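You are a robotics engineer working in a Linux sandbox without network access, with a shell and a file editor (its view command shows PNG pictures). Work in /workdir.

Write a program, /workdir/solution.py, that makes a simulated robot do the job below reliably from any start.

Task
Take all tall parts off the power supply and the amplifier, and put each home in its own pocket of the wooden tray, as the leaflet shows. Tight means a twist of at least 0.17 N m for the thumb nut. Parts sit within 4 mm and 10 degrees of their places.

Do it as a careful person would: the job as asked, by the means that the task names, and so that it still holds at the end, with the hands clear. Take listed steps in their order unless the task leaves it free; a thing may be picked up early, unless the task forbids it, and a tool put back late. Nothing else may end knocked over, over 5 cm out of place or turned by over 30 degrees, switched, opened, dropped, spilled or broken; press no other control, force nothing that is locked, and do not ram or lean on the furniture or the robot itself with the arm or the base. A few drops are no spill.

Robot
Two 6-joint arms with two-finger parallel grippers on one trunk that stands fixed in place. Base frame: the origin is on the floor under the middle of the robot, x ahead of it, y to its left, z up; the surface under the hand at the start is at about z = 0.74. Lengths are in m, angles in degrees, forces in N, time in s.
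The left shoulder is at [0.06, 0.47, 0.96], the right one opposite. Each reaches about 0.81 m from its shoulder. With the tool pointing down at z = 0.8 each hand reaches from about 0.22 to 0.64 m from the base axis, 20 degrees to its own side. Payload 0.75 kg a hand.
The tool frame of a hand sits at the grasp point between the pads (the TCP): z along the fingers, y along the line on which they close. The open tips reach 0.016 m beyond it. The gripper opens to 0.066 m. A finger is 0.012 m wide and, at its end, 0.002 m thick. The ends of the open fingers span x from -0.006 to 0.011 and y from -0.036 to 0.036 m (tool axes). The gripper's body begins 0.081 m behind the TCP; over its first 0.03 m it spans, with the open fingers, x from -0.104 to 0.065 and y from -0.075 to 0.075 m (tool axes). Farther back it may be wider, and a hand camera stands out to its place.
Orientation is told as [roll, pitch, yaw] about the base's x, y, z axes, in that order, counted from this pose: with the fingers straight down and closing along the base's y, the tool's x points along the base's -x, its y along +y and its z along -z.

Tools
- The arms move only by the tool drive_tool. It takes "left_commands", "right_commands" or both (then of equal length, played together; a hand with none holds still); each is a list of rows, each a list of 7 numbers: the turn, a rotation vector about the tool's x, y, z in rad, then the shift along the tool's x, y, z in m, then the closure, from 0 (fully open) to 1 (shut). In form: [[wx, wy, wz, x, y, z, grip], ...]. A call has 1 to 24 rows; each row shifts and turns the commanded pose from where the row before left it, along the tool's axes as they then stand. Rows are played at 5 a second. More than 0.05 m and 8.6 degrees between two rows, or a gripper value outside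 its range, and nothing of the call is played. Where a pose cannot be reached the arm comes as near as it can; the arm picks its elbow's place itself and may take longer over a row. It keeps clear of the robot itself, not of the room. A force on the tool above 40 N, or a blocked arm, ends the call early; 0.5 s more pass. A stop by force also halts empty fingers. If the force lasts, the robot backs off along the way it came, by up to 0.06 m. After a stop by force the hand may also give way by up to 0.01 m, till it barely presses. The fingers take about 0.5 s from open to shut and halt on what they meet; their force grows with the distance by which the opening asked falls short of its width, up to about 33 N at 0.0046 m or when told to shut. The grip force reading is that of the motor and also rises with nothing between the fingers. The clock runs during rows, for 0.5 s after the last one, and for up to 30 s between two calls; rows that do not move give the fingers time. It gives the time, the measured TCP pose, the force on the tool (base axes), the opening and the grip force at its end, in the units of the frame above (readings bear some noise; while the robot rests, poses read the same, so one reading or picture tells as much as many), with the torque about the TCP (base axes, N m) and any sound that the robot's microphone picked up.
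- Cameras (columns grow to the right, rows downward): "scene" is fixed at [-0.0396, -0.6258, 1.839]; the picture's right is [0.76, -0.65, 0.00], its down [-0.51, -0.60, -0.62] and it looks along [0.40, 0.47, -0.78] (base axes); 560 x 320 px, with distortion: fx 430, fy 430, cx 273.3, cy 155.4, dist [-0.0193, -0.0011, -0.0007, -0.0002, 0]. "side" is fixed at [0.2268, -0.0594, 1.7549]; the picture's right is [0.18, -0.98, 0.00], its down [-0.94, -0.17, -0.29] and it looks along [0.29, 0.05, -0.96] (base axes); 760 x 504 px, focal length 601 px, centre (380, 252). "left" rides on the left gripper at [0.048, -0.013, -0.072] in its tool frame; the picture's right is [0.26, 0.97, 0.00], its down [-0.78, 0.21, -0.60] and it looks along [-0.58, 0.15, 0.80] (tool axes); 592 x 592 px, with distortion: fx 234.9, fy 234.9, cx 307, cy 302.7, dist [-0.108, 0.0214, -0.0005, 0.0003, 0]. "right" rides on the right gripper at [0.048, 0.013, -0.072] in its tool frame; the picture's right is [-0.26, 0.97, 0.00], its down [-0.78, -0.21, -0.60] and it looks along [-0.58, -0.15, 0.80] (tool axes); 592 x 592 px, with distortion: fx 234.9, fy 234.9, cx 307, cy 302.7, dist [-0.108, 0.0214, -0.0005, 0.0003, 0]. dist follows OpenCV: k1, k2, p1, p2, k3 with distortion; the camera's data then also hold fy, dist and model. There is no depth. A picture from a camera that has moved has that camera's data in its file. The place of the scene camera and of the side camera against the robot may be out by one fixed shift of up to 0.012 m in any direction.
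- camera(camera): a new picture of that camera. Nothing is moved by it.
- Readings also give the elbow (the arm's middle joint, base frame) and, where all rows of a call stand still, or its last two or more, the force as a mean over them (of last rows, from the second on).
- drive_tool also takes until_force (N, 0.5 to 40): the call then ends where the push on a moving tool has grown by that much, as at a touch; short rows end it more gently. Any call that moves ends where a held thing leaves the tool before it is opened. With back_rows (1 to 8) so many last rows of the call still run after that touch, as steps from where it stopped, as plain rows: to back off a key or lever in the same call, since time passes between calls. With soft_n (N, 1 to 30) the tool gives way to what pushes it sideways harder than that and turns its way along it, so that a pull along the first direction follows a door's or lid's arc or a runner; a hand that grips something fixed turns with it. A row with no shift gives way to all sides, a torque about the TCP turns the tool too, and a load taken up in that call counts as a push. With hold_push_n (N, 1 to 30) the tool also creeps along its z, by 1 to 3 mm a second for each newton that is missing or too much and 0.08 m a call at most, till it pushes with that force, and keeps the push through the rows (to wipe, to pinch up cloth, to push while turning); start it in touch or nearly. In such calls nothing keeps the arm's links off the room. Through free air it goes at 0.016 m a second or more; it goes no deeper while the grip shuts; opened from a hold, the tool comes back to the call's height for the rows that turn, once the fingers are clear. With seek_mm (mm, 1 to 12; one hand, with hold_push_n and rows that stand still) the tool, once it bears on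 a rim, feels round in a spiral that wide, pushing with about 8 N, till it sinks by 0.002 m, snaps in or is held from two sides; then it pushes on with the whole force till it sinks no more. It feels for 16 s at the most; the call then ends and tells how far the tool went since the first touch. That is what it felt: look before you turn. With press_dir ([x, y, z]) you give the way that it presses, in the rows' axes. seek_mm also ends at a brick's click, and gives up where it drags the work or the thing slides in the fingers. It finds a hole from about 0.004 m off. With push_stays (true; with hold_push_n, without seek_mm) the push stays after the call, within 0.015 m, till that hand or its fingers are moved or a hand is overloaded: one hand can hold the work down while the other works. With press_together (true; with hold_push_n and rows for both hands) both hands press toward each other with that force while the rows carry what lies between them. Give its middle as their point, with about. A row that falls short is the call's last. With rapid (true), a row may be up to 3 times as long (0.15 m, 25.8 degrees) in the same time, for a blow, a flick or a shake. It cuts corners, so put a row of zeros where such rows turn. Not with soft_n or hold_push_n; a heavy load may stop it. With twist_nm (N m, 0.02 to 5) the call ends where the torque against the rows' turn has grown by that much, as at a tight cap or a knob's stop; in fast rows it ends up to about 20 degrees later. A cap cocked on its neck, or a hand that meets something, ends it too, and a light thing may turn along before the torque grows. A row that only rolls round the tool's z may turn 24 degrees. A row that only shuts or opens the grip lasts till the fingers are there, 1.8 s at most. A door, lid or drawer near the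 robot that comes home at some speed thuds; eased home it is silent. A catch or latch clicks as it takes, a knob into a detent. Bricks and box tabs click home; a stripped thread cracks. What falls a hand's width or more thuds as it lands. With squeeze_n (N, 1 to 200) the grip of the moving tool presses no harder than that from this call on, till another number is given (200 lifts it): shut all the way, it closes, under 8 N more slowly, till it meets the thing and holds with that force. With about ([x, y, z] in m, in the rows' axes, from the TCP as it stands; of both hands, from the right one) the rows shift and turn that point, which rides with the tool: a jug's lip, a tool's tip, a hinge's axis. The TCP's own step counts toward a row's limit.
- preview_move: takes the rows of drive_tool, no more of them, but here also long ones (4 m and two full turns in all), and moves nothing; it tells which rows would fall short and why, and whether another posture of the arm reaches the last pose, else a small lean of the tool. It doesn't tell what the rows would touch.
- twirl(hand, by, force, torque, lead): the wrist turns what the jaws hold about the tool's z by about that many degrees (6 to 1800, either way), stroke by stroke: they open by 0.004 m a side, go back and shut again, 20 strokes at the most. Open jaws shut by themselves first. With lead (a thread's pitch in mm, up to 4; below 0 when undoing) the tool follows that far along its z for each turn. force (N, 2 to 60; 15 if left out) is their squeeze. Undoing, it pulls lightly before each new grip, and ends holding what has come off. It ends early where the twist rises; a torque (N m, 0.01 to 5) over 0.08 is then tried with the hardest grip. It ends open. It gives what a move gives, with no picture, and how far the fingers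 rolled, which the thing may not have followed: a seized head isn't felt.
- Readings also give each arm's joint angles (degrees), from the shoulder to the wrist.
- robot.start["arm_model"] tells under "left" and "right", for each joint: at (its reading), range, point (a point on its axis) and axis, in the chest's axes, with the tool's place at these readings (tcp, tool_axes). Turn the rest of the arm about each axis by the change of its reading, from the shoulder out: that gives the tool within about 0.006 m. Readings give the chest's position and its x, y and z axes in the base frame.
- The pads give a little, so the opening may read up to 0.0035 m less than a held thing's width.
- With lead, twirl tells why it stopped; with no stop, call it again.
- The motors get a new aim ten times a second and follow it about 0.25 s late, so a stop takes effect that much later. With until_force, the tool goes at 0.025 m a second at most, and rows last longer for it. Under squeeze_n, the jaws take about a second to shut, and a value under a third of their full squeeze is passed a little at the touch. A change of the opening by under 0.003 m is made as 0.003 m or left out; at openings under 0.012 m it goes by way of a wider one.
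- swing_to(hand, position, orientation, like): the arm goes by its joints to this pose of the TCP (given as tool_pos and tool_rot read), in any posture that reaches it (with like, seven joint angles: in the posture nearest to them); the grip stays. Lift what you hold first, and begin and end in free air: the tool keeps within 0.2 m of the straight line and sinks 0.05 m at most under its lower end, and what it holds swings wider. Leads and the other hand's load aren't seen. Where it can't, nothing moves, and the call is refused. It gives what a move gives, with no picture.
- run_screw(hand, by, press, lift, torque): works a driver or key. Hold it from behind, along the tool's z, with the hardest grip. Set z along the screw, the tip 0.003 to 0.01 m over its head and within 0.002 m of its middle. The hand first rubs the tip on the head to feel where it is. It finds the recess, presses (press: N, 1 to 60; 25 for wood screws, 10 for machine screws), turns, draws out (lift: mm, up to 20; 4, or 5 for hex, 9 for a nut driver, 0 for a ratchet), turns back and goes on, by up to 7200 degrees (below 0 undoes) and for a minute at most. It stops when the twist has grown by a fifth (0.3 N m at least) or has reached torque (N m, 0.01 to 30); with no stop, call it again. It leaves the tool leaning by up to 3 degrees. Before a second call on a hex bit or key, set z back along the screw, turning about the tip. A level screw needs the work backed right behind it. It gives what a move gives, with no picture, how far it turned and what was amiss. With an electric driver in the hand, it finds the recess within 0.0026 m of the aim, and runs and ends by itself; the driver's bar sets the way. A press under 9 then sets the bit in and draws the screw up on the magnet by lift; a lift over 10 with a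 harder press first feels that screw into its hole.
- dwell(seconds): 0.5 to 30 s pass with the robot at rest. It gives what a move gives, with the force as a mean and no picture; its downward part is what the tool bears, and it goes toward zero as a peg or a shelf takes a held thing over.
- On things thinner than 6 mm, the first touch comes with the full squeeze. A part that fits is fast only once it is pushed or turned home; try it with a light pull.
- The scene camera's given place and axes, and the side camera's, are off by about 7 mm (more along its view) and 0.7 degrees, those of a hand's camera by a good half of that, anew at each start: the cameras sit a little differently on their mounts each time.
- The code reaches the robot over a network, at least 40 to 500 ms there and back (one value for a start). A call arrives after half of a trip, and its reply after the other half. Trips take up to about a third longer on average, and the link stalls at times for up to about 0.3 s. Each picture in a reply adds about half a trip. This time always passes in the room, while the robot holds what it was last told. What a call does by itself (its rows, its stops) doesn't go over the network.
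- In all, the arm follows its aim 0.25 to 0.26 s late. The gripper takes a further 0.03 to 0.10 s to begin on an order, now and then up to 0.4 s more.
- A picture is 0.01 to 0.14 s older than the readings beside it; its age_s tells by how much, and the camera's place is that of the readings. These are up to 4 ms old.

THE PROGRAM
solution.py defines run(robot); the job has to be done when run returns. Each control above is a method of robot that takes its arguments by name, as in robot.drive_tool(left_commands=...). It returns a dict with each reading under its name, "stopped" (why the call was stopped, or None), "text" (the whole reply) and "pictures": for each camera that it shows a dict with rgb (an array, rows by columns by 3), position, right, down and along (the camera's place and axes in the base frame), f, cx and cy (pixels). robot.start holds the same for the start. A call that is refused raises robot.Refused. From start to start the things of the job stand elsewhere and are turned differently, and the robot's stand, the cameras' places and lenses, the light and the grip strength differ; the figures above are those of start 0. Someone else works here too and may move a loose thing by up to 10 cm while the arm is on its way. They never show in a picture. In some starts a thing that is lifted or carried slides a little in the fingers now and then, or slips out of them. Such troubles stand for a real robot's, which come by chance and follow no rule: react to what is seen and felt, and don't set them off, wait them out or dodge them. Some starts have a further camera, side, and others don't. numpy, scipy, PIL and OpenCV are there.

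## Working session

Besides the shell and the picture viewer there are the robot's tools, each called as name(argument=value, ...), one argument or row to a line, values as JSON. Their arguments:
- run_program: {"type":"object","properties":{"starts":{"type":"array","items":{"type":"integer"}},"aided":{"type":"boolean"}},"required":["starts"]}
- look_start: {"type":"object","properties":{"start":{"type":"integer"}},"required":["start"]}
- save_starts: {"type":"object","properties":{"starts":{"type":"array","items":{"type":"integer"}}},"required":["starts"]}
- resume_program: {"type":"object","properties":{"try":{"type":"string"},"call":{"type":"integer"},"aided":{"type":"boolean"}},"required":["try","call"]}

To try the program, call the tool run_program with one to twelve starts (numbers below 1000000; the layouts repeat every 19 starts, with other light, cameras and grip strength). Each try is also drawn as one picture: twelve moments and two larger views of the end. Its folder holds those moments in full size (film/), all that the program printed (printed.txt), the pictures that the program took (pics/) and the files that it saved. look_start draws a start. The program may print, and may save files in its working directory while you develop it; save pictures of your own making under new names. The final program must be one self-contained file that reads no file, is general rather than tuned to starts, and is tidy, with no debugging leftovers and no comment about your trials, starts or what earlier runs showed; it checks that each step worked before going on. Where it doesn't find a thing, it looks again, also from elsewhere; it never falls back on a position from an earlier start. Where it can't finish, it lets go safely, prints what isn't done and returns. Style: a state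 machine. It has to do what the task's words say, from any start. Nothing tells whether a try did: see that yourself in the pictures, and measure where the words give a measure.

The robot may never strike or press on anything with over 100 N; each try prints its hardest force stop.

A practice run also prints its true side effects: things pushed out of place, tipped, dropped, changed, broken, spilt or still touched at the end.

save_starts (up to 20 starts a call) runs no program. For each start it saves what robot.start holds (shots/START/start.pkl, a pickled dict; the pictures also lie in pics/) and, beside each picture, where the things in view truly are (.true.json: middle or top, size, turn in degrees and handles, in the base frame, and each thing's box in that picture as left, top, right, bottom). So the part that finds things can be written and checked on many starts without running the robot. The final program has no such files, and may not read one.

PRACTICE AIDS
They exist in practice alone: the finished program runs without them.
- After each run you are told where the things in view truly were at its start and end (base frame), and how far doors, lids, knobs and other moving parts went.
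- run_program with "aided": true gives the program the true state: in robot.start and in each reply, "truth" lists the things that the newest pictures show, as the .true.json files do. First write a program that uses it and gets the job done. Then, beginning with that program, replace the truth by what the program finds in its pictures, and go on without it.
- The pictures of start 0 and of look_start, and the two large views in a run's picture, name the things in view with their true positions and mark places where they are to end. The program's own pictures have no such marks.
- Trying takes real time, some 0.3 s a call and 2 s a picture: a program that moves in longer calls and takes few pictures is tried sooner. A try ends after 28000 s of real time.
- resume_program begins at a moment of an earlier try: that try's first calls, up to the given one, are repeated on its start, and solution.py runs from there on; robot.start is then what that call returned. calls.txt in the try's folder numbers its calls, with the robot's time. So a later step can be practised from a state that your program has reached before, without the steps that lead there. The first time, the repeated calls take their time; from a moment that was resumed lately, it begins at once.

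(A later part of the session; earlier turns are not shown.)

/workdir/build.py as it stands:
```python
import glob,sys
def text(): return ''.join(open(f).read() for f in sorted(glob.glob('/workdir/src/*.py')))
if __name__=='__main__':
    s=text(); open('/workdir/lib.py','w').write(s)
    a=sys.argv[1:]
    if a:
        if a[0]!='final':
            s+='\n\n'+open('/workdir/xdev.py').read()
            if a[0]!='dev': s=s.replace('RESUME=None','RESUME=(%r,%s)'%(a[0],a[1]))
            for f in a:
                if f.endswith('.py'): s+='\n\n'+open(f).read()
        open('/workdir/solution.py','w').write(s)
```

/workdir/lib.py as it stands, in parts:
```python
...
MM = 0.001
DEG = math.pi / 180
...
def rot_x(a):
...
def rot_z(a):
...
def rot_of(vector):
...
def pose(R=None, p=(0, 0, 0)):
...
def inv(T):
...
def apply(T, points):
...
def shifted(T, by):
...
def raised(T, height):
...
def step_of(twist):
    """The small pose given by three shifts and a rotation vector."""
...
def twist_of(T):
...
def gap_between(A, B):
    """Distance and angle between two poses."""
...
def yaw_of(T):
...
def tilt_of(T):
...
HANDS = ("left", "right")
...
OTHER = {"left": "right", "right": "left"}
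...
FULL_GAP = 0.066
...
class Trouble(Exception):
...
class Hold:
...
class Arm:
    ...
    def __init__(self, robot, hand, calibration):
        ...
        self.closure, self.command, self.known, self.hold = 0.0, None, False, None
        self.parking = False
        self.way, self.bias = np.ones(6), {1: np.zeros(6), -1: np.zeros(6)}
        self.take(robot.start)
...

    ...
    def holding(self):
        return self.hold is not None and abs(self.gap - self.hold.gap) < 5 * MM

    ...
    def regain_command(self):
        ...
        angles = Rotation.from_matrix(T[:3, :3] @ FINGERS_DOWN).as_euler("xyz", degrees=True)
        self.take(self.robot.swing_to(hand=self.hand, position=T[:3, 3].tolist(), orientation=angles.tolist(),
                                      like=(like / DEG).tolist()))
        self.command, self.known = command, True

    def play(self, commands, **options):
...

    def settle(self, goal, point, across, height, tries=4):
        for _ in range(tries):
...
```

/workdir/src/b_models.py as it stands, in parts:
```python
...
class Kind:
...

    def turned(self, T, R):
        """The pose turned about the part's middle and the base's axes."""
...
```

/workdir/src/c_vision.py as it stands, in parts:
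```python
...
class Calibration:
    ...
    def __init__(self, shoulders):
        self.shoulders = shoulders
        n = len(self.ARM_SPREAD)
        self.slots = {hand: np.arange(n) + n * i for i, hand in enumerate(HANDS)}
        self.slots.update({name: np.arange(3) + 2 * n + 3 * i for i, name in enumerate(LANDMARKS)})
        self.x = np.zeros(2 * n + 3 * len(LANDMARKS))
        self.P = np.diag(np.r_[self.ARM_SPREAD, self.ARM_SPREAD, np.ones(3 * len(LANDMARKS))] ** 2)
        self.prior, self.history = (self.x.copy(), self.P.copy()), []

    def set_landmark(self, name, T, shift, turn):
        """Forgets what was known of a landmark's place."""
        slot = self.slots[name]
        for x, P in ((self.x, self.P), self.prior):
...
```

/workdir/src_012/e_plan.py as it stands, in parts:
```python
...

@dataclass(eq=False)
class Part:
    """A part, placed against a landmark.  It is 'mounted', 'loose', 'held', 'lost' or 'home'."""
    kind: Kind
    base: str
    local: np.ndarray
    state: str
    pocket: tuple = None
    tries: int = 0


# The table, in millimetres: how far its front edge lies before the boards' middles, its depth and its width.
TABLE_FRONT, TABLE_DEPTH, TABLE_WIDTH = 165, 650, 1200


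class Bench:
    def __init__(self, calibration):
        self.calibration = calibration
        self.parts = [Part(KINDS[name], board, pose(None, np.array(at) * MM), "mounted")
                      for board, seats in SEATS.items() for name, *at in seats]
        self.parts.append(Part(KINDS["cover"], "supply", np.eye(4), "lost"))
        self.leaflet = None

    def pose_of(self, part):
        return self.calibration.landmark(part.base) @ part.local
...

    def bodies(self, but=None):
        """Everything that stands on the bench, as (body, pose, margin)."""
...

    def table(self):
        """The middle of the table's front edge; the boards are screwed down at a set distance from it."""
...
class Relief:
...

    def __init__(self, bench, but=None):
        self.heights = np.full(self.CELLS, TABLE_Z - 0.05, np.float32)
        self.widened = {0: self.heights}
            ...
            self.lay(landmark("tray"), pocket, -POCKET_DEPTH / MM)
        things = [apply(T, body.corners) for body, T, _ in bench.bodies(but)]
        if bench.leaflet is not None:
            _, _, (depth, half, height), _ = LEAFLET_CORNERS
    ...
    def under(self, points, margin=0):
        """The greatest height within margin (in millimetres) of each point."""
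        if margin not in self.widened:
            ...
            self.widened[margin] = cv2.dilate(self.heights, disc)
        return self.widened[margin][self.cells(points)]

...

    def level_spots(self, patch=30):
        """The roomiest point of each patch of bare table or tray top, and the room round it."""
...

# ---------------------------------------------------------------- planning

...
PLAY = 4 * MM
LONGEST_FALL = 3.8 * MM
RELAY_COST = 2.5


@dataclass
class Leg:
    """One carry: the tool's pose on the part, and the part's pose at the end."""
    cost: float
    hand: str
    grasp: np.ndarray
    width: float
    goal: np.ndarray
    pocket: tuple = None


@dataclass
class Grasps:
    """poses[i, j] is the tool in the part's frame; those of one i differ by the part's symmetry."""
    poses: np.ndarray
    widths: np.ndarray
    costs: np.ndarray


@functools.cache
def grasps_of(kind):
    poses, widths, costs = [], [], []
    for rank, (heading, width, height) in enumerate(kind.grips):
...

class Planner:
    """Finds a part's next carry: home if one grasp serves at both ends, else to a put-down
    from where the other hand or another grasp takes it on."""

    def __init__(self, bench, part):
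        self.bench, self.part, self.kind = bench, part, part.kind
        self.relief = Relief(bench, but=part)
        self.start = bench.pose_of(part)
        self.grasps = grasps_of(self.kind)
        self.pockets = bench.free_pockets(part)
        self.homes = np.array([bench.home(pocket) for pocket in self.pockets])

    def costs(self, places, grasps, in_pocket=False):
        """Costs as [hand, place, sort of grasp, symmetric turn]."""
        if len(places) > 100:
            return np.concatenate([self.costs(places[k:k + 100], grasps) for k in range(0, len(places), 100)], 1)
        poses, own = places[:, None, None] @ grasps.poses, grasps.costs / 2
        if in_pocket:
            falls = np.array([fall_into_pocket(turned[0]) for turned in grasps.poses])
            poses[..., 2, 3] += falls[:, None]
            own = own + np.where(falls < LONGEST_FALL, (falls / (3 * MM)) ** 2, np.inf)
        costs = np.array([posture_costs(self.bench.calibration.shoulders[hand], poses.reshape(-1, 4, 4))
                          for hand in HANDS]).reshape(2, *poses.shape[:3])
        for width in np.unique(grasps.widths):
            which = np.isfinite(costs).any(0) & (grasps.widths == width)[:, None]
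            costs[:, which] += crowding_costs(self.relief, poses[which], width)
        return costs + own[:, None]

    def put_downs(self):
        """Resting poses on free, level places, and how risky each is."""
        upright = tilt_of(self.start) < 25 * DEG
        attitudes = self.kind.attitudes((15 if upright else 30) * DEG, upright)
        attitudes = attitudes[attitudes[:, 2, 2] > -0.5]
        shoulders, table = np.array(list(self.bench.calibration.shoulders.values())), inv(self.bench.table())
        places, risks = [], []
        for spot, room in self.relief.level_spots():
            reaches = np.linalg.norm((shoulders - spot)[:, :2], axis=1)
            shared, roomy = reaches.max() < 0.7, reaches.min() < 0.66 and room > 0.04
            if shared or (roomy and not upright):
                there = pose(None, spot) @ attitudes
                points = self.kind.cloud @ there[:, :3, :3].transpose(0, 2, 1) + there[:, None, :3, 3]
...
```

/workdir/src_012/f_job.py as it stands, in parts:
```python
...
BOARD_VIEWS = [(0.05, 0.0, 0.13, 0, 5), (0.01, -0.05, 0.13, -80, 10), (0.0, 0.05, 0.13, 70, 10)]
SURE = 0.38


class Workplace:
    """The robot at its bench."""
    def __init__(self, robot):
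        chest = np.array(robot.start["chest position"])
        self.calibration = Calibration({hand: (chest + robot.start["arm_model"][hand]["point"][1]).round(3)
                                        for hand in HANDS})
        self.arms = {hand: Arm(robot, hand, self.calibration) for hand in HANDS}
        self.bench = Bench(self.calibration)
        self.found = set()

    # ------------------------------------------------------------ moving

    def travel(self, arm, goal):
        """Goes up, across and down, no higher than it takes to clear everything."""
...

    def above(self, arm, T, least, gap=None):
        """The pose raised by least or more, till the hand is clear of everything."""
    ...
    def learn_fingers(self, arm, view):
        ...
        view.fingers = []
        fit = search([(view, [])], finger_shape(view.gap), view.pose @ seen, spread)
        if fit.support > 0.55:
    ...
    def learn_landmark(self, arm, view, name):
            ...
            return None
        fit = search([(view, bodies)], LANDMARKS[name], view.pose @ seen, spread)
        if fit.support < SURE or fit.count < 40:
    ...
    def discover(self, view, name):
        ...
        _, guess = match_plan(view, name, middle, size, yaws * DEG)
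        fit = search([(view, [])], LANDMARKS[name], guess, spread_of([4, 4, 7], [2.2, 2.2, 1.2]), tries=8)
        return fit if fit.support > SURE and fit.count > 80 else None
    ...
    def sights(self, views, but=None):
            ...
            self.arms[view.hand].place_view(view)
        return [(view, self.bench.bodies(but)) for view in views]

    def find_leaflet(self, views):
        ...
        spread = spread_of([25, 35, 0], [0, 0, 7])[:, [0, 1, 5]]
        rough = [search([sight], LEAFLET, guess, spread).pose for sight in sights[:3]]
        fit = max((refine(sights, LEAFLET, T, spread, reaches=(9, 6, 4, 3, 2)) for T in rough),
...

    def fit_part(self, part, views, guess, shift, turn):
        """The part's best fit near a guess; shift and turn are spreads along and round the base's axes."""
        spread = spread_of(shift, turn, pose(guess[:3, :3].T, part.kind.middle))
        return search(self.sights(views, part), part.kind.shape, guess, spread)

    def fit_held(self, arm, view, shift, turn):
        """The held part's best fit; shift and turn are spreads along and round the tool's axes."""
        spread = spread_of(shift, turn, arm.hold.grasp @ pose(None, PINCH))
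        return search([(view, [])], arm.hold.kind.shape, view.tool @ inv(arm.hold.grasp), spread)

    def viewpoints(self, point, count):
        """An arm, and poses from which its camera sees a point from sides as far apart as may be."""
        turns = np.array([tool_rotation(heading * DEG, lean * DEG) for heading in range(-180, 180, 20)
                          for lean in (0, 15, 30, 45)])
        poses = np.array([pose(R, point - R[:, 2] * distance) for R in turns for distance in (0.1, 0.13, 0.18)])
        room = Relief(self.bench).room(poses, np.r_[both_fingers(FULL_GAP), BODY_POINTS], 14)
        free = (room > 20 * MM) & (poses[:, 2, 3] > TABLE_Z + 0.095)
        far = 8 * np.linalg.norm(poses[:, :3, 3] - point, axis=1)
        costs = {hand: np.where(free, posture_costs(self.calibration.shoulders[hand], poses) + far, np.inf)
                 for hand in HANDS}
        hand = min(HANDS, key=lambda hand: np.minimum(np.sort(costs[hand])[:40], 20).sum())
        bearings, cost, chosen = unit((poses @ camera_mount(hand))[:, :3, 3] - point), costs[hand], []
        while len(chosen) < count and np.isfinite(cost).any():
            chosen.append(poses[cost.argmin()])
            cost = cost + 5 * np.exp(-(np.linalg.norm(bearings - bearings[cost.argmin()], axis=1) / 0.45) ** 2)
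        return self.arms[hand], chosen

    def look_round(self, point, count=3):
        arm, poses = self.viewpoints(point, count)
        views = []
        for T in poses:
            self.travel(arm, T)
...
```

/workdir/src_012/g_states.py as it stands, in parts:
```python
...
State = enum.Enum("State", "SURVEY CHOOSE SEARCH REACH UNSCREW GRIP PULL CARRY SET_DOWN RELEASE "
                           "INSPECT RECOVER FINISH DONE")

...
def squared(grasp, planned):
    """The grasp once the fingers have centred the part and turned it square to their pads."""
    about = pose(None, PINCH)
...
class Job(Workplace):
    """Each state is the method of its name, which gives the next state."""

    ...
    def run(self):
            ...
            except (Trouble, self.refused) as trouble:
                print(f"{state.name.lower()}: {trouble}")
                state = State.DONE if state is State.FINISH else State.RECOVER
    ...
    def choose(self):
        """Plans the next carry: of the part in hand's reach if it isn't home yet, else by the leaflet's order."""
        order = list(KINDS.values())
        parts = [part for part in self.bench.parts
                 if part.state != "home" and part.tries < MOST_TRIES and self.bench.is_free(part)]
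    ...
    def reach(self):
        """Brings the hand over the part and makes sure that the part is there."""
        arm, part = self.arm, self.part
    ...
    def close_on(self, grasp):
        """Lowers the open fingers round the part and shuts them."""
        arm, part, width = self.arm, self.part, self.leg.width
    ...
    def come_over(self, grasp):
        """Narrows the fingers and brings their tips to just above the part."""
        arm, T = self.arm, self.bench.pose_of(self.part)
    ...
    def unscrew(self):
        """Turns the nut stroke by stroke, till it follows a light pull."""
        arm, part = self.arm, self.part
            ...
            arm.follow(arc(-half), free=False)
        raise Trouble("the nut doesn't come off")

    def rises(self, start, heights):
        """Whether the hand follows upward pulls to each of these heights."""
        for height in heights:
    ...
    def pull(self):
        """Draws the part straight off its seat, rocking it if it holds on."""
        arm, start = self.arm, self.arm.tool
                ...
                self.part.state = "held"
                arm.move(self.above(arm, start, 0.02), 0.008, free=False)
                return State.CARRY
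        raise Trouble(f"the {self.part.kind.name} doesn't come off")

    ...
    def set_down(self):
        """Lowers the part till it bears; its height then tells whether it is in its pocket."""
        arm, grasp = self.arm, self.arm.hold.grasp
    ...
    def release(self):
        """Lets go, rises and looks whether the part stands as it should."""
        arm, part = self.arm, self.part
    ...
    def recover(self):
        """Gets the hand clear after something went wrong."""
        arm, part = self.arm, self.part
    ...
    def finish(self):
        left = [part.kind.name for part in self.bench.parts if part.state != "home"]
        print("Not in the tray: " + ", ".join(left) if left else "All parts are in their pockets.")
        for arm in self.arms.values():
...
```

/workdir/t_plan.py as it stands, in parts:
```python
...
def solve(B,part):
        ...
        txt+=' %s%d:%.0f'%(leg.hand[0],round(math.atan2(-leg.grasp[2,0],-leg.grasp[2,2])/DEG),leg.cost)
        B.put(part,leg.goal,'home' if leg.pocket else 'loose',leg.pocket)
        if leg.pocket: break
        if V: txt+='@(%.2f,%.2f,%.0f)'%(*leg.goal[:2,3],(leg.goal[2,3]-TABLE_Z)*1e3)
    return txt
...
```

```bash
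cd /workdir && cat > ed.py <<'E'
"""tiny edit helper: edit(path); sub(a,b); cut(a,b,new); files are written at once"""
S={}
def edit(path): S['p']='/workdir/src/'+path+'.py' if '.' not in path else path; S['s']=open(S['p']).read()
def _w(): open(S['p'],'w').write(S['s'])
def sub(a,b,n=1):
    if S['s'].count(a)!=n: print('!! FAILED',S['p'],S['s'].count(a),repr(a[:70])); return
    S['s']=S['s'].replace(a,b); _w()
def cut(a,b,new):
    s=S['s']
    if a not in s or (b and b not in s[s.index(a):]): print('!! FAILED',S['p'],repr(a[:50]),repr(b)); return
    i=s.index(a); j=s.index(b,i) if b else len(s)
    S['s']=s[:i]+new+s[j:]; _w()
E
python3 - <<'E'
import os
s=open('src/e_plan.py').read(); i=s.index('# ---------------------------------------------------------------- planning')
open('src/e_bench.py','w').write(s[:i]); open('src/f_plan.py','w').write(s[i:]); os.remove('src/e_plan.py')
os.rename('src/g_states.py','src/h_states.py'); os.rename('src/f_job.py','src/g_work.py')
from ed import *
edit('d_arm')
sub("        self.parking = False\n","")
sub("return self.hold is not None and abs(self.gap - self.hold.gap) < 5 * MM","return self.hold is not None and self.gap > 3 * MM")
sub('''                                      like=(like / DEG).tolist()))
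        self.command, self.known = command, True
''','''                                      like=(like / DEG).tolist()))
''')
sub("        self.take(self.robot.swing_to(","        self.command, self.known = command, True\n        self.take(self.robot.swing_to(")
sub("    def settle(self, goal, point, across, height, tries=4):","    def settle(self, goal, point, across, height, tries):\n        \"\"\"Aims again till the point is this near to where it should be.\"\"\"")
edit('e_bench')
cut('    def pose_of(self','    def bodies','''    def pose_at(self, place):
        return self.calibration.landmark(place.base) @ place.local

    def pose_of(self, part):
        return self.pose_at(part.place)

    def place(self, kind, T):
        """A pose, tied to the tray if it lies on that, else to the nearer board."""
        middle = apply(T, kind.middle)
        on_tray = np.abs(apply(inv(self.calibration.landmark("tray")), middle)[:2]) < np.array(TRAY_SIZE[:2]) * MM / 2
        base = "tray" if on_tray.all() else BOARD_OF["left" if middle[1] > 0 else "right"]
        return Place(base, inv(self.calibration.landmark(base)) @ T)

    def put(self, part, T, state, pocket=None):
        part.place, part.state, part.pocket = self.place(part.kind, T), state, pocket

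''')
cut('@dataclass(eq=False)\nclass Part','# The table, in','''@dataclass
class Place:
    """A pose against a landmark."""
    base: str
    local: np.ndarray


@dataclass(eq=False)
class Part:
    """Its state is 'mounted', 'loose', 'held', 'lost' or 'home'."""
    kind: Kind
    place: Place
    state: str
    pocket: tuple = None
    tries: int = 0

    def lose(self):
        self.state, self.pocket = "lost", None


''')
sub('Part(KINDS[name], board, pose(None, np.array(at) * MM), "mounted")','Part(KINDS[name], Place(board, pose(None, np.array(at) * MM)), "mounted")')
sub('Part(KINDS["cover"], "supply", np.eye(4), "lost")','Part(KINDS["cover"], Place("supply", np.eye(4)), "lost")')
sub('''    def table(self):''','''    def pocket_at(self, part, T):
        """The free pocket that the part sits in at this pose, if any."""
        for pocket in self.free_pockets(part):
            home = self.home(pocket)
            distance, angle = part.kind.apart(T, home)
            if distance < 3.6 * MM and angle < 9.5 * DEG and tilt_of(T) < 6 * DEG and T[2, 3] < home[2, 3] + 2.8 * MM:
                return pocket
        return None

    def seats(self, kind):
        return [self.calibration.landmark(board) @ pose(None, np.array(at) * MM)
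                for board, seats in SEATS.items() for name, *at in seats if name == kind.name]

    def on_stud(self, part, T):
        return part.kind.name == "nut" and any(part.kind.apart(T, raised(seat, rise * MM))[0] < 3.5 * MM
                                               for seat in self.seats(part.kind) for rise in (0, 3, 6))

    def table(self):''')
sub('''    def __init__(self, bench, but=None):
        self.heights''','''    def __init__(self, bench, but=None, bare=False):
        self.heights''')
sub("things = [apply(T, body.corners) for body, T, _ in bench.bodies(but)]","things = [] if bare else [apply(T, body.corners) for body, T, _ in bench.bodies(but)]")
sub("if bench.leaflet is not None:","if bench.leaflet is not None and not bare:")
cut('        """The greatest height within','        return self.widened[margin][','''        """The greatest height within margin (in millimetres) of each point; for a margin below zero, the least."""
        if margin not in self.widened:
            disc = cv2.getStructuringElement(cv2.MORPH_ELLIPSE, (2 * abs(margin) + 1,) * 2)
            self.widened[margin] = (cv2.dilate if margin > 0 else cv2.erode)(self.heights, disc)
''')
sub('''    def level_spots(self''','''    def resting_poses(self, kind, attitudes, tiles, step, leaning):
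        """Groups of poses in which a part comes to rest over the tiles' points: level, or else leaning on something."""
        angles = np.arange(1, 5) * min(step, 12 * DEG)
        tilts = [np.eye(3)] + [rot_of(axis * angle) for angle in angles for axis in radials(8) @ rot_z(math.pi / 8)]
        cloud = np.r_[kind.corners, kind.cloud[::math.ceil(len(kind.cloud) / 50)]] - kind.middle
        for attitude, points in itertools.product(attitudes, tiles):
            turns = rot_z(yaw_of(attitude)) @ np.array(tilts) @ rot_z(-yaw_of(attitude)) @ attitude[:3, :3]
            spread = (cloud @ turns.transpose(0, 2, 1))[:, None].astype(np.float32)
            middles = (self.under(points[:, None].astype(np.float32) + spread, -2) - spread[..., 2]).max(2)
            middles[0] -= 0.5 * MM
            lowest = middles.argmin(0)
            for k in np.unique(lowest[lowest > 0] if leaning else lowest[lowest == 0]):
                chosen = (lowest == k) & (middles[k] > TABLE_Z)
                poses = np.tile(pose(turns[k], -turns[k] @ kind.middle), (chosen.sum(), 1, 1))
                poses[:, :3, 3] += np.c_[points[chosen, :2], middles[k, chosen]]
                if len(poses):
                    yield poses

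    def level_spots(self''')
edit('f_plan')
cut('LONGEST_FALL =','@dataclass\nclass Grasps','''RELAY_COST = 2.5


@dataclass
class Stance:
    """A pose near the part's own that the closing fingers may take it for, given against its own;
    how much wider they open for that, and what it costs."""
    offset: np.ndarray
    wider: float
    cost: float


@dataclass
class Leg:
    """One carry: the tool's pose on the part, and the part's place at the end."""
    cost: float
    hand: str
    stance: Stance
    grasp: np.ndarray
    width: float
    goal: Place
    pocket: tuple


''')
cut('class Planner:',None,'''class Planner:
    """Finds a part's next carry: home if one grasp serves at both ends, else to a put-down
    from where the other hand or another grasp takes it on."""

    def __init__(self, bench, part):
        self.bench, self.part, self.kind = bench, part, part.kind
        self.relief = Relief(bench, but=part)
        self.start = bench.pose_of(part)
        self.grasps = grasps_of(self.kind)
        self.pockets = bench.free_pockets(part)
        self.homes = np.array([bench.home(pocket) for pocket in self.pockets])

    def costs(self, places, grasps, longest_fall=None, wider=0):
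        """Costs as [hand, place, sort of grasp, symmetric turn]; with longest_fall, the places are pockets."""
        if len(places) > 100:
            return np.concatenate([self.costs(places[k:k + 100], grasps) for k in range(0, len(places), 100)], 1)
        poses, own = places[:, None, None] @ grasps.poses, grasps.costs / 2
        if longest_fall:
            falls = np.array([fall_into_pocket(turned[0]) for turned in grasps.poses])
            poses[..., 2, 3] += falls[:, None]
            own = own + np.where(falls < longest_fall, (falls / (3 * MM)) ** 2, np.inf)
        costs = np.array([posture_costs(self.bench.calibration.shoulders[hand], poses.reshape(-1, 4, 4))
                          for hand in HANDS]).reshape(2, *poses.shape[:3])
        for width in np.unique(grasps.widths):
            which = np.isfinite(costs).any(0) & (grasps.widths == width)[:, None]
            costs[:, which] += crowding_costs(self.relief, poses[which], width + wider)
        return costs + own[:, None]

    def stances(self):
        """A loose part may be gripped higher up, and as if it lay level or a little turned."""
        if self.part.state == "mounted":
            return [Stance(np.eye(4), 0, 0)]
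        level = self.kind.levelled(self.start)
        poses = [self.start] + [self.kind.turned(level, rot_z(skew * DEG)) for skew in (0, 10, -10, 20, -20)]
        stances = []
        for T, rise in itertools.product(poses, (0, 2, 4)):
            angle = gap_between(T, self.start)[1]
            stances.append(Stance(inv(self.start) @ raised(T, rise * MM), 0.025 * angle,
                                  (angle / (9 * DEG)) ** 2 + (rise / 2) ** 2))
        return stances

    def put_downs(self, thorough):
        """Resting poses on free, level places, and how risky each is.  Unless the search is thorough,
        they are upright and where both hands reach."""
        attitudes = self.kind.attitudes((30 if thorough else 15) * DEG, self.kind.sides()[:None if thorough else 1])
        attitudes = attitudes[attitudes[:, 2, 2] > -0.5]
        shoulders, table = np.array(list(self.bench.calibration.shoulders.values())), inv(self.bench.table())
        places, risks = [], []
        for spot, room in self.relief.level_spots(45 if thorough else 30):
            reaches = np.linalg.norm((shoulders - spot)[:, :2], axis=1)
            if reaches.max() < 0.7 or (thorough and reaches.min() < 0.66 and room > 0.035):
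                there = pose(None, spot) @ attitudes
                points = self.kind.cloud @ there[:, :3, :3].transpose(0, 2, 1) + there[:, None, :3, 3]
                level = ((self.relief.under(points, 4) < spot[2] + 1e-4)
                         & (self.relief.under(points) > spot[2] - 1e-4)).all(1)
                edge = apply(table, points)[..., 0].min(1)
                rolls = (there[:, 2, 2] < 0.5) & (not self.kind.symmetry)
                risk = (np.maximum(1 - edge / 0.015, 0) + (0.5 + 4 * rolls) * np.exp(-edge / 0.04)
                        + (0.2 + rolls) * (spot[2] > TABLE_Z + MM) + 1.0 * (there[:, 2, 2] < 0.5)
                        + 0.4 * (self.relief.under(points, 8) > spot[2] + MM).any(1))
                places += list(there[level & (edge > 3 * MM)])
                risks += list(risk[level & (edge > 3 * MM)])
        return np.array(places).reshape(-1, 4, 4), np.array(risks)

    def relays(self, thorough):
        """The put-downs, and the cost of getting home from each."""
        places, risks = self.put_downs(thorough)
        each = self.costs(places, self.grasps).min(3)
        holding = direct = self.costs(self.homes, self.grasps, 3.8 * MM).min((1, 3))
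        for _ in range(4):
            onward = (each + holding[:, None]).min((0, 2)) + risks + RELAY_COST
            holding = np.minimum(direct, (each + onward[:, None]).min(1, initial=np.inf))
        return places[np.isfinite(onward)], onward[np.isfinite(onward)]

    def cheapest(self, grasps, stances, pick, places, there, onward, pockets=None):
        """pick holds the costs of taking the part, as [hand, stance, sort of grasp, symmetric turn]."""
        total = pick.min((1, 3))[:, None] + there.min(3) + onward[:, None]
        h, k, i = np.unravel_index(total.argmin(), total.shape)
        s, j = np.unravel_index(pick[h, :, i].argmin(), pick[h, :, i].shape)
        goal = places[k] @ grasps.poses[i, there[h, k, i].argmin()] @ inv(grasps.poses[i, j])
        return Leg(total[h, k, i], HANDS[h], stances[s], grasps.poses[i, j], grasps.widths[i],
                   self.bench.place(self.kind, goal), pockets and pockets[k])

    def plan(self, arm=None, width=None, home=True):
        """The best leg; with an arm, the best one for the way in which that holds the part."""
        if arm:
            grasps = Grasps(self.kind.turns[None] @ arm.hold.grasp, np.array([width]), np.zeros(1))
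            stances, pick = [Stance(np.eye(4), 0, 0)], np.full((2, 1, *grasps.poses.shape[:2]), np.inf)
            pick[HANDS.index(arm.hand), 0, 0, 0] = 0
        else:
            grasps, stances = self.grasps, self.stances()
            pick = np.concatenate([self.costs((self.start @ stance.offset)[None], grasps, wider=stance.wider)
                                   + stance.cost for stance in stances], 1)
            if self.kind.name == "nut" and self.part.state == "mounted":
                pick[:, :, (grasps.poses[:, 0, 2, 2] > -0.999) | (grasps.costs > 0)] = np.inf
        at_home = self.costs(self.homes, grasps, (6.5 if arm else 3.8) * MM)
        leg = self.cheapest(grasps, stances, pick, self.homes, at_home, np.array([0 if home else np.inf]), self.pockets)
        for thorough, enough in ((False, RELAY_COST + 1), (True, 8 * RELAY_COST)):
            if leg.cost > pick.min() + enough:
                places, onward = self.relays(thorough)
                if len(places):
                    relay = self.cheapest(grasps, stances, pick, places, self.costs(places, grasps), onward)
                    leg = min(leg, relay, key=lambda option: option.cost)
        return leg


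''')
edit('g_work')
cut('    def travel(self','    def above(','''    def go(self, arm, goal):
        """Goes up, across and down, no higher than it takes to clear everything."""
        if not arm.known:
            arm.regain_command()
        start, points = arm.tool, arm.points()
        relief = Relief(self.bench) if self.found == set(LANDMARKS) else None
        low = min(start[2, 3], goal[2, 3])
        for rise in np.arange(0, 0.2, 0.008):
            up, down = (within_reach(arm, raised(T, max(0, low + rise - T[2, 3]))) for T in (start, goal))
            across = subdivided(arm.joints(up), arm.joints(down), 0.012, 3 * DEG)
            poses = np.array([up] + [self.calibration.tool(arm.hand, q) for q in across])
            if relief is None or relief.room(poses, points, 14).min() > 12 * MM:
                break
        path = arm.line(start, up, 0.015) + [arm.joints(up)] if gap_between(start, up)[0] > MM else []
        path += subdivided(arm.joints(up), arm.joints(down), 0.035, 7.5 * DEG)
        path += [arm.joints(down)] + arm.line(down, goal, 0.015) if gap_between(down, goal)[0] > MM else []
        arm.follow(path)

    def park(self, arm):
        if gap_between(arm.tool, mirrored(arm.hand, *PARKED))[0] > 0.05:
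            self.go(arm, mirrored(arm.hand, *PARKED))

    def travel(self, arm, goal):
        """Goes there once the other arm is out of the way."""
        self.park(self.arms[OTHER[arm.hand]])
        self.go(arm, goal)

''')
sub("fit = search([(view, [])], finger","fit = best_fit([(view, [])], finger")
sub("fit = search([(view, bodies)], LAND","fit = best_fit([(view, bodies)], LAND")
sub("fit = search([(view, [])], LAND","fit = best_fit([(view, [])], LAND")
sub("rough = [search([sight]","rough = [best_fit([sight]")
sub('''        chest = np.array(robot.start["chest position"])
        self.calibration = Calibration({hand: (chest + robot.start["arm_model"][hand]["point"][1]).round(3)
                                        for hand in HANDS})
        self.arms = {hand: Arm(robot, hand, self.calibration) for hand in HANDS}
        self.bench = Bench(self.calibration)
        self.found = set()
''','''        chest = np.array(robot.start["chest position"])
        self.calibration = Calibration({hand: (chest + robot.start["arm_model"][hand]["point"][1]).round(3)
                                        for hand in HANDS})
        self.arms = {hand: Arm(robot, hand, self.calibration) for hand in HANDS}
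        self.bench = Bench(self.calibration)
        self.found = set()
''')
sub('''        return [(view, self.bench.bodies(but)) for view in views]
''','''        bodies = self.bench.bodies(but) + [(TrayTop, self.calibration.landmark("tray"), 0.3 * MM)]
        return [(view, bodies) for view in views]
''')
cut('    def fit_part(','    def viewpoints','''    def fit_part(self, part, views, guess, shift, turn):
        """The part's best fit near a guess; shift and turn are spreads along and round the base's axes."""
        spread = spread_of(shift, turn, pose(guess[:3, :3].T, part.kind.middle))
        return best_fit(self.sights(views, part), part.kind.shape, guess, spread)

    def fit_held(self, arm, view, shift, turn):
        """The held part's best fit; shift and turn are spreads along and round the tool's axes."""
        spread = spread_of(shift, turn, arm.hold.grasp @ pose(None, PINCH))
        return best_fit([(view, [])], arm.hold.kind.shape, view.tool @ inv(arm.hold.grasp), spread)

    def learn_grasp(self, arm, view):
        """Finds how the part sits in the fingers now; tells whether it was seen."""
        kind = arm.hold.kind
        fit = self.fit_held(arm, view, (1.5, 0.3, 2.5), (0.7, 4, 0.7))
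        if not kind.shows(fit, PLAINLY):
            slid = self.fit_held(arm, view, (4, 1.5, 5), (5, 16, 7))
            fit = slid if slid.support > fit.support + 0.2 * kind.clarity else fit
        if kind.shows(fit, FAIRLY):
            arm.hold.grasp = inv(fit.pose) @ view.tool
        return kind.shows(fit, FAIRLY)

    def standing(self, part, views):
        """The part's pose if it is seen to stand about where it is thought to, else None."""
        expected, kind = self.bench.pose_of(part), part.kind
        level = self.fit_part(part, views, expected, (1.3, 1.3, 0.4), (0.5, 0.5, 2.5))
        free = self.fit_part(part, views, expected, 2.5, 5)
        if not kind.shows(level, FAIRLY) or free.support > level.support + 0.2 * kind.clarity:
            return None
        return right_way_round(self.sights(views, part), kind, level.pose)

''')
cut('    def look_round(',None,'''    def look_round(self, point):
        """Views of a point from several sides.  If they miss the tray, that is found anew."""
        arm, poses = self.viewpoints(point, 3)
        views = []
        for T in poses:
            self.travel(arm, T)
            if arm.closure > 0:
                arm.open(FULL_GAP)
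            views.append(self.look(arm))
        tray_seen = [view.landmarks["tray"] for view in views]
        if tray_seen.count(False) > tray_seen.count(True):
            self.find_landmark(arm, "tray")
        return views

    def rests(self, part, T, relief, bare):
        """Whether a part can lie at this pose: on something, and in nothing."""
        cloud = apply(T, part.kind.cloud)
        inside = [body.distance(apply(inv(place), cloud)).min() for body, place, _ in self.bench.bodies(part)]
        return (min(inside) > -4 * MM and bare.room(T[None], part.kind.cloud, -3)[0] > -3 * MM
                and relief.room(T[None], part.kind.cloud, 3)[0] < 4 * MM)

    def hunt(self, part, views, middle, reach, sides):
        """The best fit of a part that lies on one of these sides within reach of the middle, or None."""
        kind, relief, bare = part.kind, Relief(self.bench, but=part), Relief(self.bench, bare=True)
        pitch = np.clip(np.ptp(kind.corners, axis=0).min() / 8, 2 * MM, 4 * MM)
        step = np.clip(2 * pitch / kind.radius, 6 * DEG, 20 * DEG)
        cells = np.array([(x, y, 0) for x in np.arange(-7.5, 8) for y in np.arange(-7.5, 8)]) * pitch
        steps = np.arange(-math.ceil(reach / 16 / pitch), math.ceil(reach / 16 / pitch) + 1) * 16 * pitch
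        tiles = [middle + (x, y, 0) + cells for x in steps for y in steps if math.hypot(x, y) < reach + 8 * pitch]
        fitting = self.bench.seats(kind) + [self.bench.home(pocket) for pocket in self.bench.free_pockets(part)]
        fits = [self.fit_part(part, views, T, 2, 4) for T in fitting if np.linalg.norm(T[:2, 3] - middle[:2]) < reach]
        for leaning in (False, True):
            groups = relief.resting_poses(kind, kind.attitudes(step, sides), tiles, step, leaning)
            for T in sweep(self.sights(views, part), kind, groups, pitch, 12):
                fit = self.fit_part(part, views, T, 2.5, 5)
                fits += [fit] if self.rests(part, fit.pose, relief, bare) else []
            best = max(fits, key=kind.evidence, default=None)
            if best and kind.shows(best, PLAINLY):
                break
        return best

    def find(self, part):
        """Looks for a part where it was last, then in widening rings; gives its pose, or None."""
        kind, centre = part.kind, apply(self.bench.pose_of(part), part.kind.middle)
        spots = np.r_[[np.zeros(3)], radials(6) * 0.15, radials(12) * 0.29] + (*centre[:2], TRAY_Z)
        found = []
        for k, middle in enumerate(spots):
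            views = self.look_round(middle) if Relief(self.bench).under(middle, 40) >= TABLE_Z - MM else []
            if not views:
                continue
            fit = self.fit_part(part, views, self.bench.pose_of(part), 2.5, 5)
            if k or not kind.shows(fit, PLAINLY):
                fit = self.hunt(part, views, middle, 0.1, kind.sides(by_outline=True))
                if fit and kind.shows(fit, FAINTLY):
                    views = self.look_round(apply(fit.pose, kind.middle))
                    fit = self.fit_part(part, views, fit.pose, 2.5, 5) if views else None
            if fit and kind.shows(fit, FAIRLY):
                found.append((kind.evidence(fit), right_way_round(self.sights(views, part), kind, fit.pose)))
            if fit and kind.shows(fit, PLAINLY) or found and k >= 6:
                break
        return max(found, key=lambda entry: entry[0])[1] if found else None


''')
sub('SURE = 0.38\n','''SURE = 0.38
# How well a part has to show, against its usual clarity.
PLAINLY, FAIRLY, FAINTLY = 0.8, 0.55, 0.4
''')
edit('b_models')
sub('''    def turned(self, T, R):''','''    def shows(self, fit, share):
        return fit.count >= 25 and fit.support >= share * self.clarity

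    def evidence(self, fit):
        return (fit.support - 0.4 * self.clarity) * math.sqrt(fit.count)

    def turned(self, T, R):''')
edit('c_vision')
sub('''        self.shoulders = shoulders
        n = len(self.ARM_SPREAD)
        self.slots = {hand: np.arange(n) + n * i for i, hand in enumerate(HANDS)}
        self.slots.update({name: np.arange(3) + 2 * n + 3 * i for i, name in enumerate(LANDMARKS)})
        self.x = np.zeros(2 * n + 3 * len(LANDMARKS))
        self.P = np.diag(np.r_[self.ARM_SPREAD, self.ARM_SPREAD, np.ones(3 * len(LANDMARKS))] ** 2)
        self.prior, self.history = (self.x.copy(), self.P.copy()), []
''','''        self.shoulders = shoulders
        n = len(self.ARM_SPREAD)
        self.slots = {hand: np.arange(n) + n * i for i, hand in enumerate(HANDS)}
        self.slots.update({name: np.arange(3) + 2 * n + 3 * i for i, name in enumerate(LANDMARKS)})
        self.forget()

    def forget(self):
        self.P = np.diag(np.r_[self.ARM_SPREAD, self.ARM_SPREAD, np.ones(3 * len(LANDMARKS))] ** 2)
        self.x = np.zeros(len(self.P))
        self.prior, self.history = (self.x.copy(), self.P.copy()), []
''')
E
cat > src/h_states.py <<'E'
# ---------------------------------------------------------------- the job, as a state machine

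State = enum.Enum("State", "SURVEY CHOOSE SEARCH REACH UNSCREW GRIP PULL CARRY SET_DOWN RELEASE LET_GO "
                           "INSPECT RECOVER FINISH DONE")

MOST_SURVEYS, MOST_INSPECTIONS, MOST_TRIES, MOST_TROUBLES = 4, 3, 20, 80
NUT_STROKE, NUT_PITCH, MOST_STROKES = 300 * DEG, 1 * MM, 16
# Where a part is aimed at its pocket, try after try.
NUDGES = np.array([(0, 0, 0), (0, 0, 0), (1, 1, 0), (-1, -1, 0), (1, -1, 0), (-1, 1, 0)]) * MM


def squared(grasp, planned):
    """The grasp once the fingers have centred the part and turned it square to their pads."""
    about = pose(None, PINCH)
    off = twist_of(inv(planned @ about) @ grasp @ about)
    return planned @ about @ step_of(off * (1, 0, 1, 0, 1, 0)) @ inv(about)


class Job(Workplace):
    """Each state is the method of its name, which gives the next state."""

    def __init__(self, robot):
        super().__init__(robot)
        self.failures = Trouble, robot.Refused, ValueError
        self.part = self.leg = self.arm = None
        self.surveys = self.inspections = self.troubles = self.misses = 0
        self.surveyed = self.just_seen = False

    def run(self):
        state = State.SURVEY
        while state is not State.DONE:
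            try:
                state = getattr(self, state.name.lower())()
            except self.failures as trouble:
                print(f"{state.name.lower()}: {trouble}")
                self.troubles += 1
                state = State.RECOVER if self.troubles < MOST_TROUBLES + 3 else State.DONE
        left = [part.kind.name for part in self.bench.parts if part.state != "home"]
        print("Not in the tray: " + ", ".join(left) if left else "All parts are in their pockets.")

    def survey(self):
        """Calibrates both arms and finds tray, boards, leaflet and cover.  The tray has to stay put meanwhile."""
        self.surveys += 1
        for arm in self.arms.values():
            self.park(arm)
        self.calibration.forget()
        self.found.clear()
        on_tray, on_board = [], {}
        for hand, arm in self.arms.items():
            on_tray += self.calibrate(arm, "tray", TRAY_VIEWS)[1:]
            on_board[hand] = self.calibrate(arm, BOARD_OF[hand], BOARD_VIEWS)
        self.travel(self.arms["left"], mirrored("left", *LOOKOUTS["tray"][0]))
        on_tray.append(self.look(self.arms["left"]))
        if self.surveys < MOST_SURVEYS and any(view.landmarks["tray"] is False for view in on_tray):
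            raise Trouble("the tray isn't where it was")
        self.bench.leaflet = self.find_leaflet(on_tray + on_board["left"] + on_board["right"])
        cover = self.bench.parts[-1]
        fit = self.hunt(cover, on_board["left"], self.calibration.landmark("supply")[:3, 3], 0.27,
                        cover.kind.sides()[:1])
        if fit and cover.kind.shows(fit, FAIRLY):
            self.bench.put(cover, fit.pose, "lost")
        self.surveyed = True
        return State.CHOOSE

    def choose(self):
        """Looks for what is lost; then plans the next carry of the part under way, else by the leaflet's order."""
        order = list(KINDS.values())
        parts = [part for part in self.bench.parts
                 if part.state != "home" and part.tries < MOST_TRIES and self.bench.is_free(part)]
        parts.sort(key=lambda part: (part.state != "lost", order.index(part.kind), part.state == "mounted"))
        for (_, state), group in itertools.groupby(parts, lambda part: (part.kind, part.state)):
            if state == "lost":
                self.part = next(group)
                return State.SEARCH
            leg, part = min(((Planner(self.bench, part).plan(), part) for part in group), key=lambda o: o[0].cost)
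            if np.isfinite(leg.cost):
                self.just_seen &= part is self.part
                self.part, self.leg, self.arm, self.misses = part, leg, self.arms[leg.hand], 0
                part.tries += 1
                return State.REACH
        return State.INSPECT

    def search(self):
        """Finds a part whose place isn't known."""
        part = self.part
        part.tries += 1
        T = self.find(part)
        if T is None:
            part.tries = MOST_TRIES
            raise Trouble(f"the {part.kind.name} wasn't found")
        self.just_seen = True
        self.note(part, T)
        return State.CHOOSE

    def note(self, part, T):
        """Takes down where a part has been seen."""
        pocket = self.bench.pocket_at(part, T)
        if pocket:
            self.bench.put(part, self.bench.home(pocket), "home", pocket)
        else:
            level = part.kind.levelled(T)
            self.bench.put(part, level if gap_between(level, T)[1] < 4 * DEG else T,
                           "mounted" if self.bench.on_stud(part, T) else "loose")

    def taken_for(self):
        """The pose that the fingers take the part to have."""
        return self.bench.pose_of(self.part) @ self.leg.stance.offset

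    def reach(self):
        """Brings the hand over the part and makes sure that the part is there."""
        arm, part = self.arm, self.part
        self.travel(arm, self.above(arm, self.taken_for() @ self.leg.grasp, 0.035, FULL_GAP))
        if arm.closure > 0:
            arm.open(FULL_GAP)
        view, mounted = self.look(arm), part.state == "mounted"
        shift, turn = (0.7, 0.2) if mounted else (1.5, 2)
        fit = self.fit_part(part, [view], self.bench.pose_of(part), (shift, shift, 0.2), (0.2, 0.2, turn))
        trusted, self.just_seen = self.just_seen and part.tries > 3 or mounted and part.tries == 1, False
        if part.kind.shows(fit, FAIRLY):
            self.bench.put(part, fit.pose, part.state)
        elif not trusted:
            part.lose()
            return State.CHOOSE
        return State.UNSCREW if mounted and part.kind.name == "nut" else State.GRIP

    def come_over(self, grasp):
        """Narrows the fingers and brings their tips to just above the part."""
        arm, goal = self.arm, self.taken_for() @ grasp
        arm.open(self.leg.width + self.leg.stance.wider + 2 * PLAY + MM)
        top = apply(self.bench.pose_of(self.part), self.part.kind.corners)[:, 2].max()
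        over = raised(goal, top - apply(goal, both_fingers(arm.gap))[:, 2].min() + 4 * MM)
        arm.move(over)
        arm.settle(over, FINGER_TIP, 2 * MM, 3 * MM, 2)

    def close_on(self, grasp):
        """Lowers the open fingers round the part and shuts them."""
        arm, kind, goal = self.arm, self.part.kind, self.taken_for() @ grasp
        slack = np.clip(0.18 * np.ptp(apply(self.taken_for(), kind.corners)[:, 2]), 1.5 * MM, 3.5 * MM)
        arm.move(goal, 0.006)
        arm.settle(goal, FINGER_TIP, 1.5 * MM, 1.2 * MM, 2)
        for deeper in (0, 1, 1.5, 2):
            if arm.miss(goal, FINGER_TIP)[2] > slack:
                arm.move(raised(goal, -deeper * MM))
        if arm.miss(goal, FINGER_TIP)[2] > slack:
            raise Trouble(f"the fingers didn't get down round the {kind.name}")
        arm.shut()
        if not -4.5 * MM < arm.gap - self.leg.width < 2 * MM + self.leg.stance.wider:
            raise Trouble(f"the fingers didn't close on the {kind.name}")
        arm.hold = Hold(kind, squared(inv(self.taken_for()) @ arm.tool, grasp), arm.gap)
        if self.leg.stance.offset[:3, 3].any():
            rise = apply(self.taken_for(), kind.middle) - apply(self.bench.pose_of(self.part), kind.middle)
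            arm.hold.grasp = squared(inv(shifted(self.taken_for(), -rise)) @ arm.tool, grasp)

    def grip(self):
        self.come_over(self.leg.grasp)
        self.close_on(self.leg.grasp)
        return State.PULL

    def unscrew(self):
        """Turns the nut stroke by stroke, till it follows a light pull."""
        arm, part = self.arm, self.part

        def grasp_at(spin):
            turn = arm.joints(self.bench.pose_of(part) @ self.leg.grasp)[5] - spin
            return pose(rot_z(turn)) @ self.leg.grasp

        def arc(start):
            return [arm.joints(self.bench.pose_of(part) @ grasp_at(spin))
                    for spin in np.linspace(start, -start, 38)[1:]]

        half = NUT_STROKE / 2
        self.travel(arm, self.above(arm, self.bench.pose_of(part) @ grasp_at(half), 0.02))
        bias = {way: lag.copy() for way, lag in arm.bias.items()}
        self.come_over(grasp_at(half))
        try:
            for _ in range(MOST_STROKES):
                self.close_on(grasp_at(half))
                arm.follow(arc(half), free=False)
                part.place.local = raised(part.place.local, NUT_PITCH * NUT_STROKE / (2 * math.pi))
                if self.rises(arm.tool, (0.006, 0.012)):
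                    part.state = "held"
                    arm.move(self.above(arm, arm.tool, 0.01), 0.008, free=False)
                    return State.CARRY
                arm.play([arm.neutral()])
                arm.open(self.leg.width + 2 * PLAY + 2 * MM)
                arm.follow(arc(-half), free=False)
        finally:
            # The long turns leave the command adrift, and the lag that was learnt meanwhile with it.
            arm.bias, arm.known = bias, False
        raise Trouble("the nut doesn't come off")

    def rises(self, start, heights):
        """Whether the hand follows upward pulls to each of these heights."""
        for height in heights:
            self.arm.move(raised(start, height), 0.004, free=False)
            if self.arm.tool[2, 3] - start[2, 3] < height * 0.5:
                return False
        return True

    def pull(self):
        """Draws the part straight off its seat, rocking it if it holds on."""
        arm, start = self.arm, self.arm.tool
        about = pose(None, PINCH)
        for height, rock in ((0.01, 0), (0.012, 3), (0.012, -3), (0.016, 5), (0.016, -5), (0.02, 7), (0.02, -7)):
            arm.move(raised(start @ about @ pose(rot_x(rock * DEG)) @ inv(about), height), 0.004, free=False)
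            if arm.tool[2, 3] - start[2, 3] > 0.6 * height:
                self.part.state = "held"
                arm.move(self.above(arm, start, 0.02), 0.008, free=False)
                return State.CARRY
        raise Trouble(f"the {self.part.kind.name} doesn't come off")

    def replan(self, home=True):
        """Plans the rest of the carry for the way the part is held now."""
        self.part.tries += 1
        self.leg = Planner(self.bench, self.part).plan(self.arm, self.leg.width, home)
        return State.CARRY if np.isfinite(self.leg.cost) and self.part.tries < MOST_TRIES else State.LET_GO

    def held_as_planned(self):
        return np.less(gap_between(self.arm.hold.grasp @ pose(None, PINCH), self.leg.grasp @ pose(None, PINCH)),
                       (4 * MM, 6 * DEG)).all()

    def carry(self):
        """Takes the part over its goal, and checks the goal and how the part sits in the fingers."""
        arm = self.arm
        if not self.held_as_planned():
            return self.replan()
        for looked_for_tray in (False, True):
            self.travel(arm, self.above(arm, self.bench.pose_at(self.leg.goal) @ arm.hold.grasp, 0.025))
            view = self.look(arm)
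            if view.landmarks["tray"] is not False or looked_for_tray:
                break
            tray = self.calibration.landmark("tray")
            self.find_landmark(arm, "tray")
            if np.greater(gap_between(tray, self.calibration.landmark("tray")), (4 * MM, 1.5 * DEG)).any():
                return self.replan()
        if not self.learn_grasp(arm, view) and abs(arm.gap - arm.hold.gap) > 3 * MM:
            return State.LET_GO
        return State.SET_DOWN if self.held_as_planned() else self.replan()

    def set_down(self):
        """Lowers the part till it bears; its height then tells whether it is in its pocket."""
        arm, grasp = self.arm, self.arm.hold.grasp
        depth = POCKET_DEPTH if self.leg.pocket else 0
        fall = fall_into_pocket(grasp) if self.leg.pocket else 0
        foot = inv(grasp)[:3, 3]
        goal = shifted(self.bench.pose_at(self.leg.goal) @ grasp, NUDGES[self.misses])
        over = raised(goal, depth + 3 * MM)
        arm.move(over, 0.008)
        arm.settle(over, foot, (0.8 if depth else 2.5) * MM, 2 * MM, 3)
        arm.move(raised(goal, fall - 3 * MM), 0.003, free=False)
        height = arm.miss(goal, foot)[2]
        if height < fall - 2 * MM:
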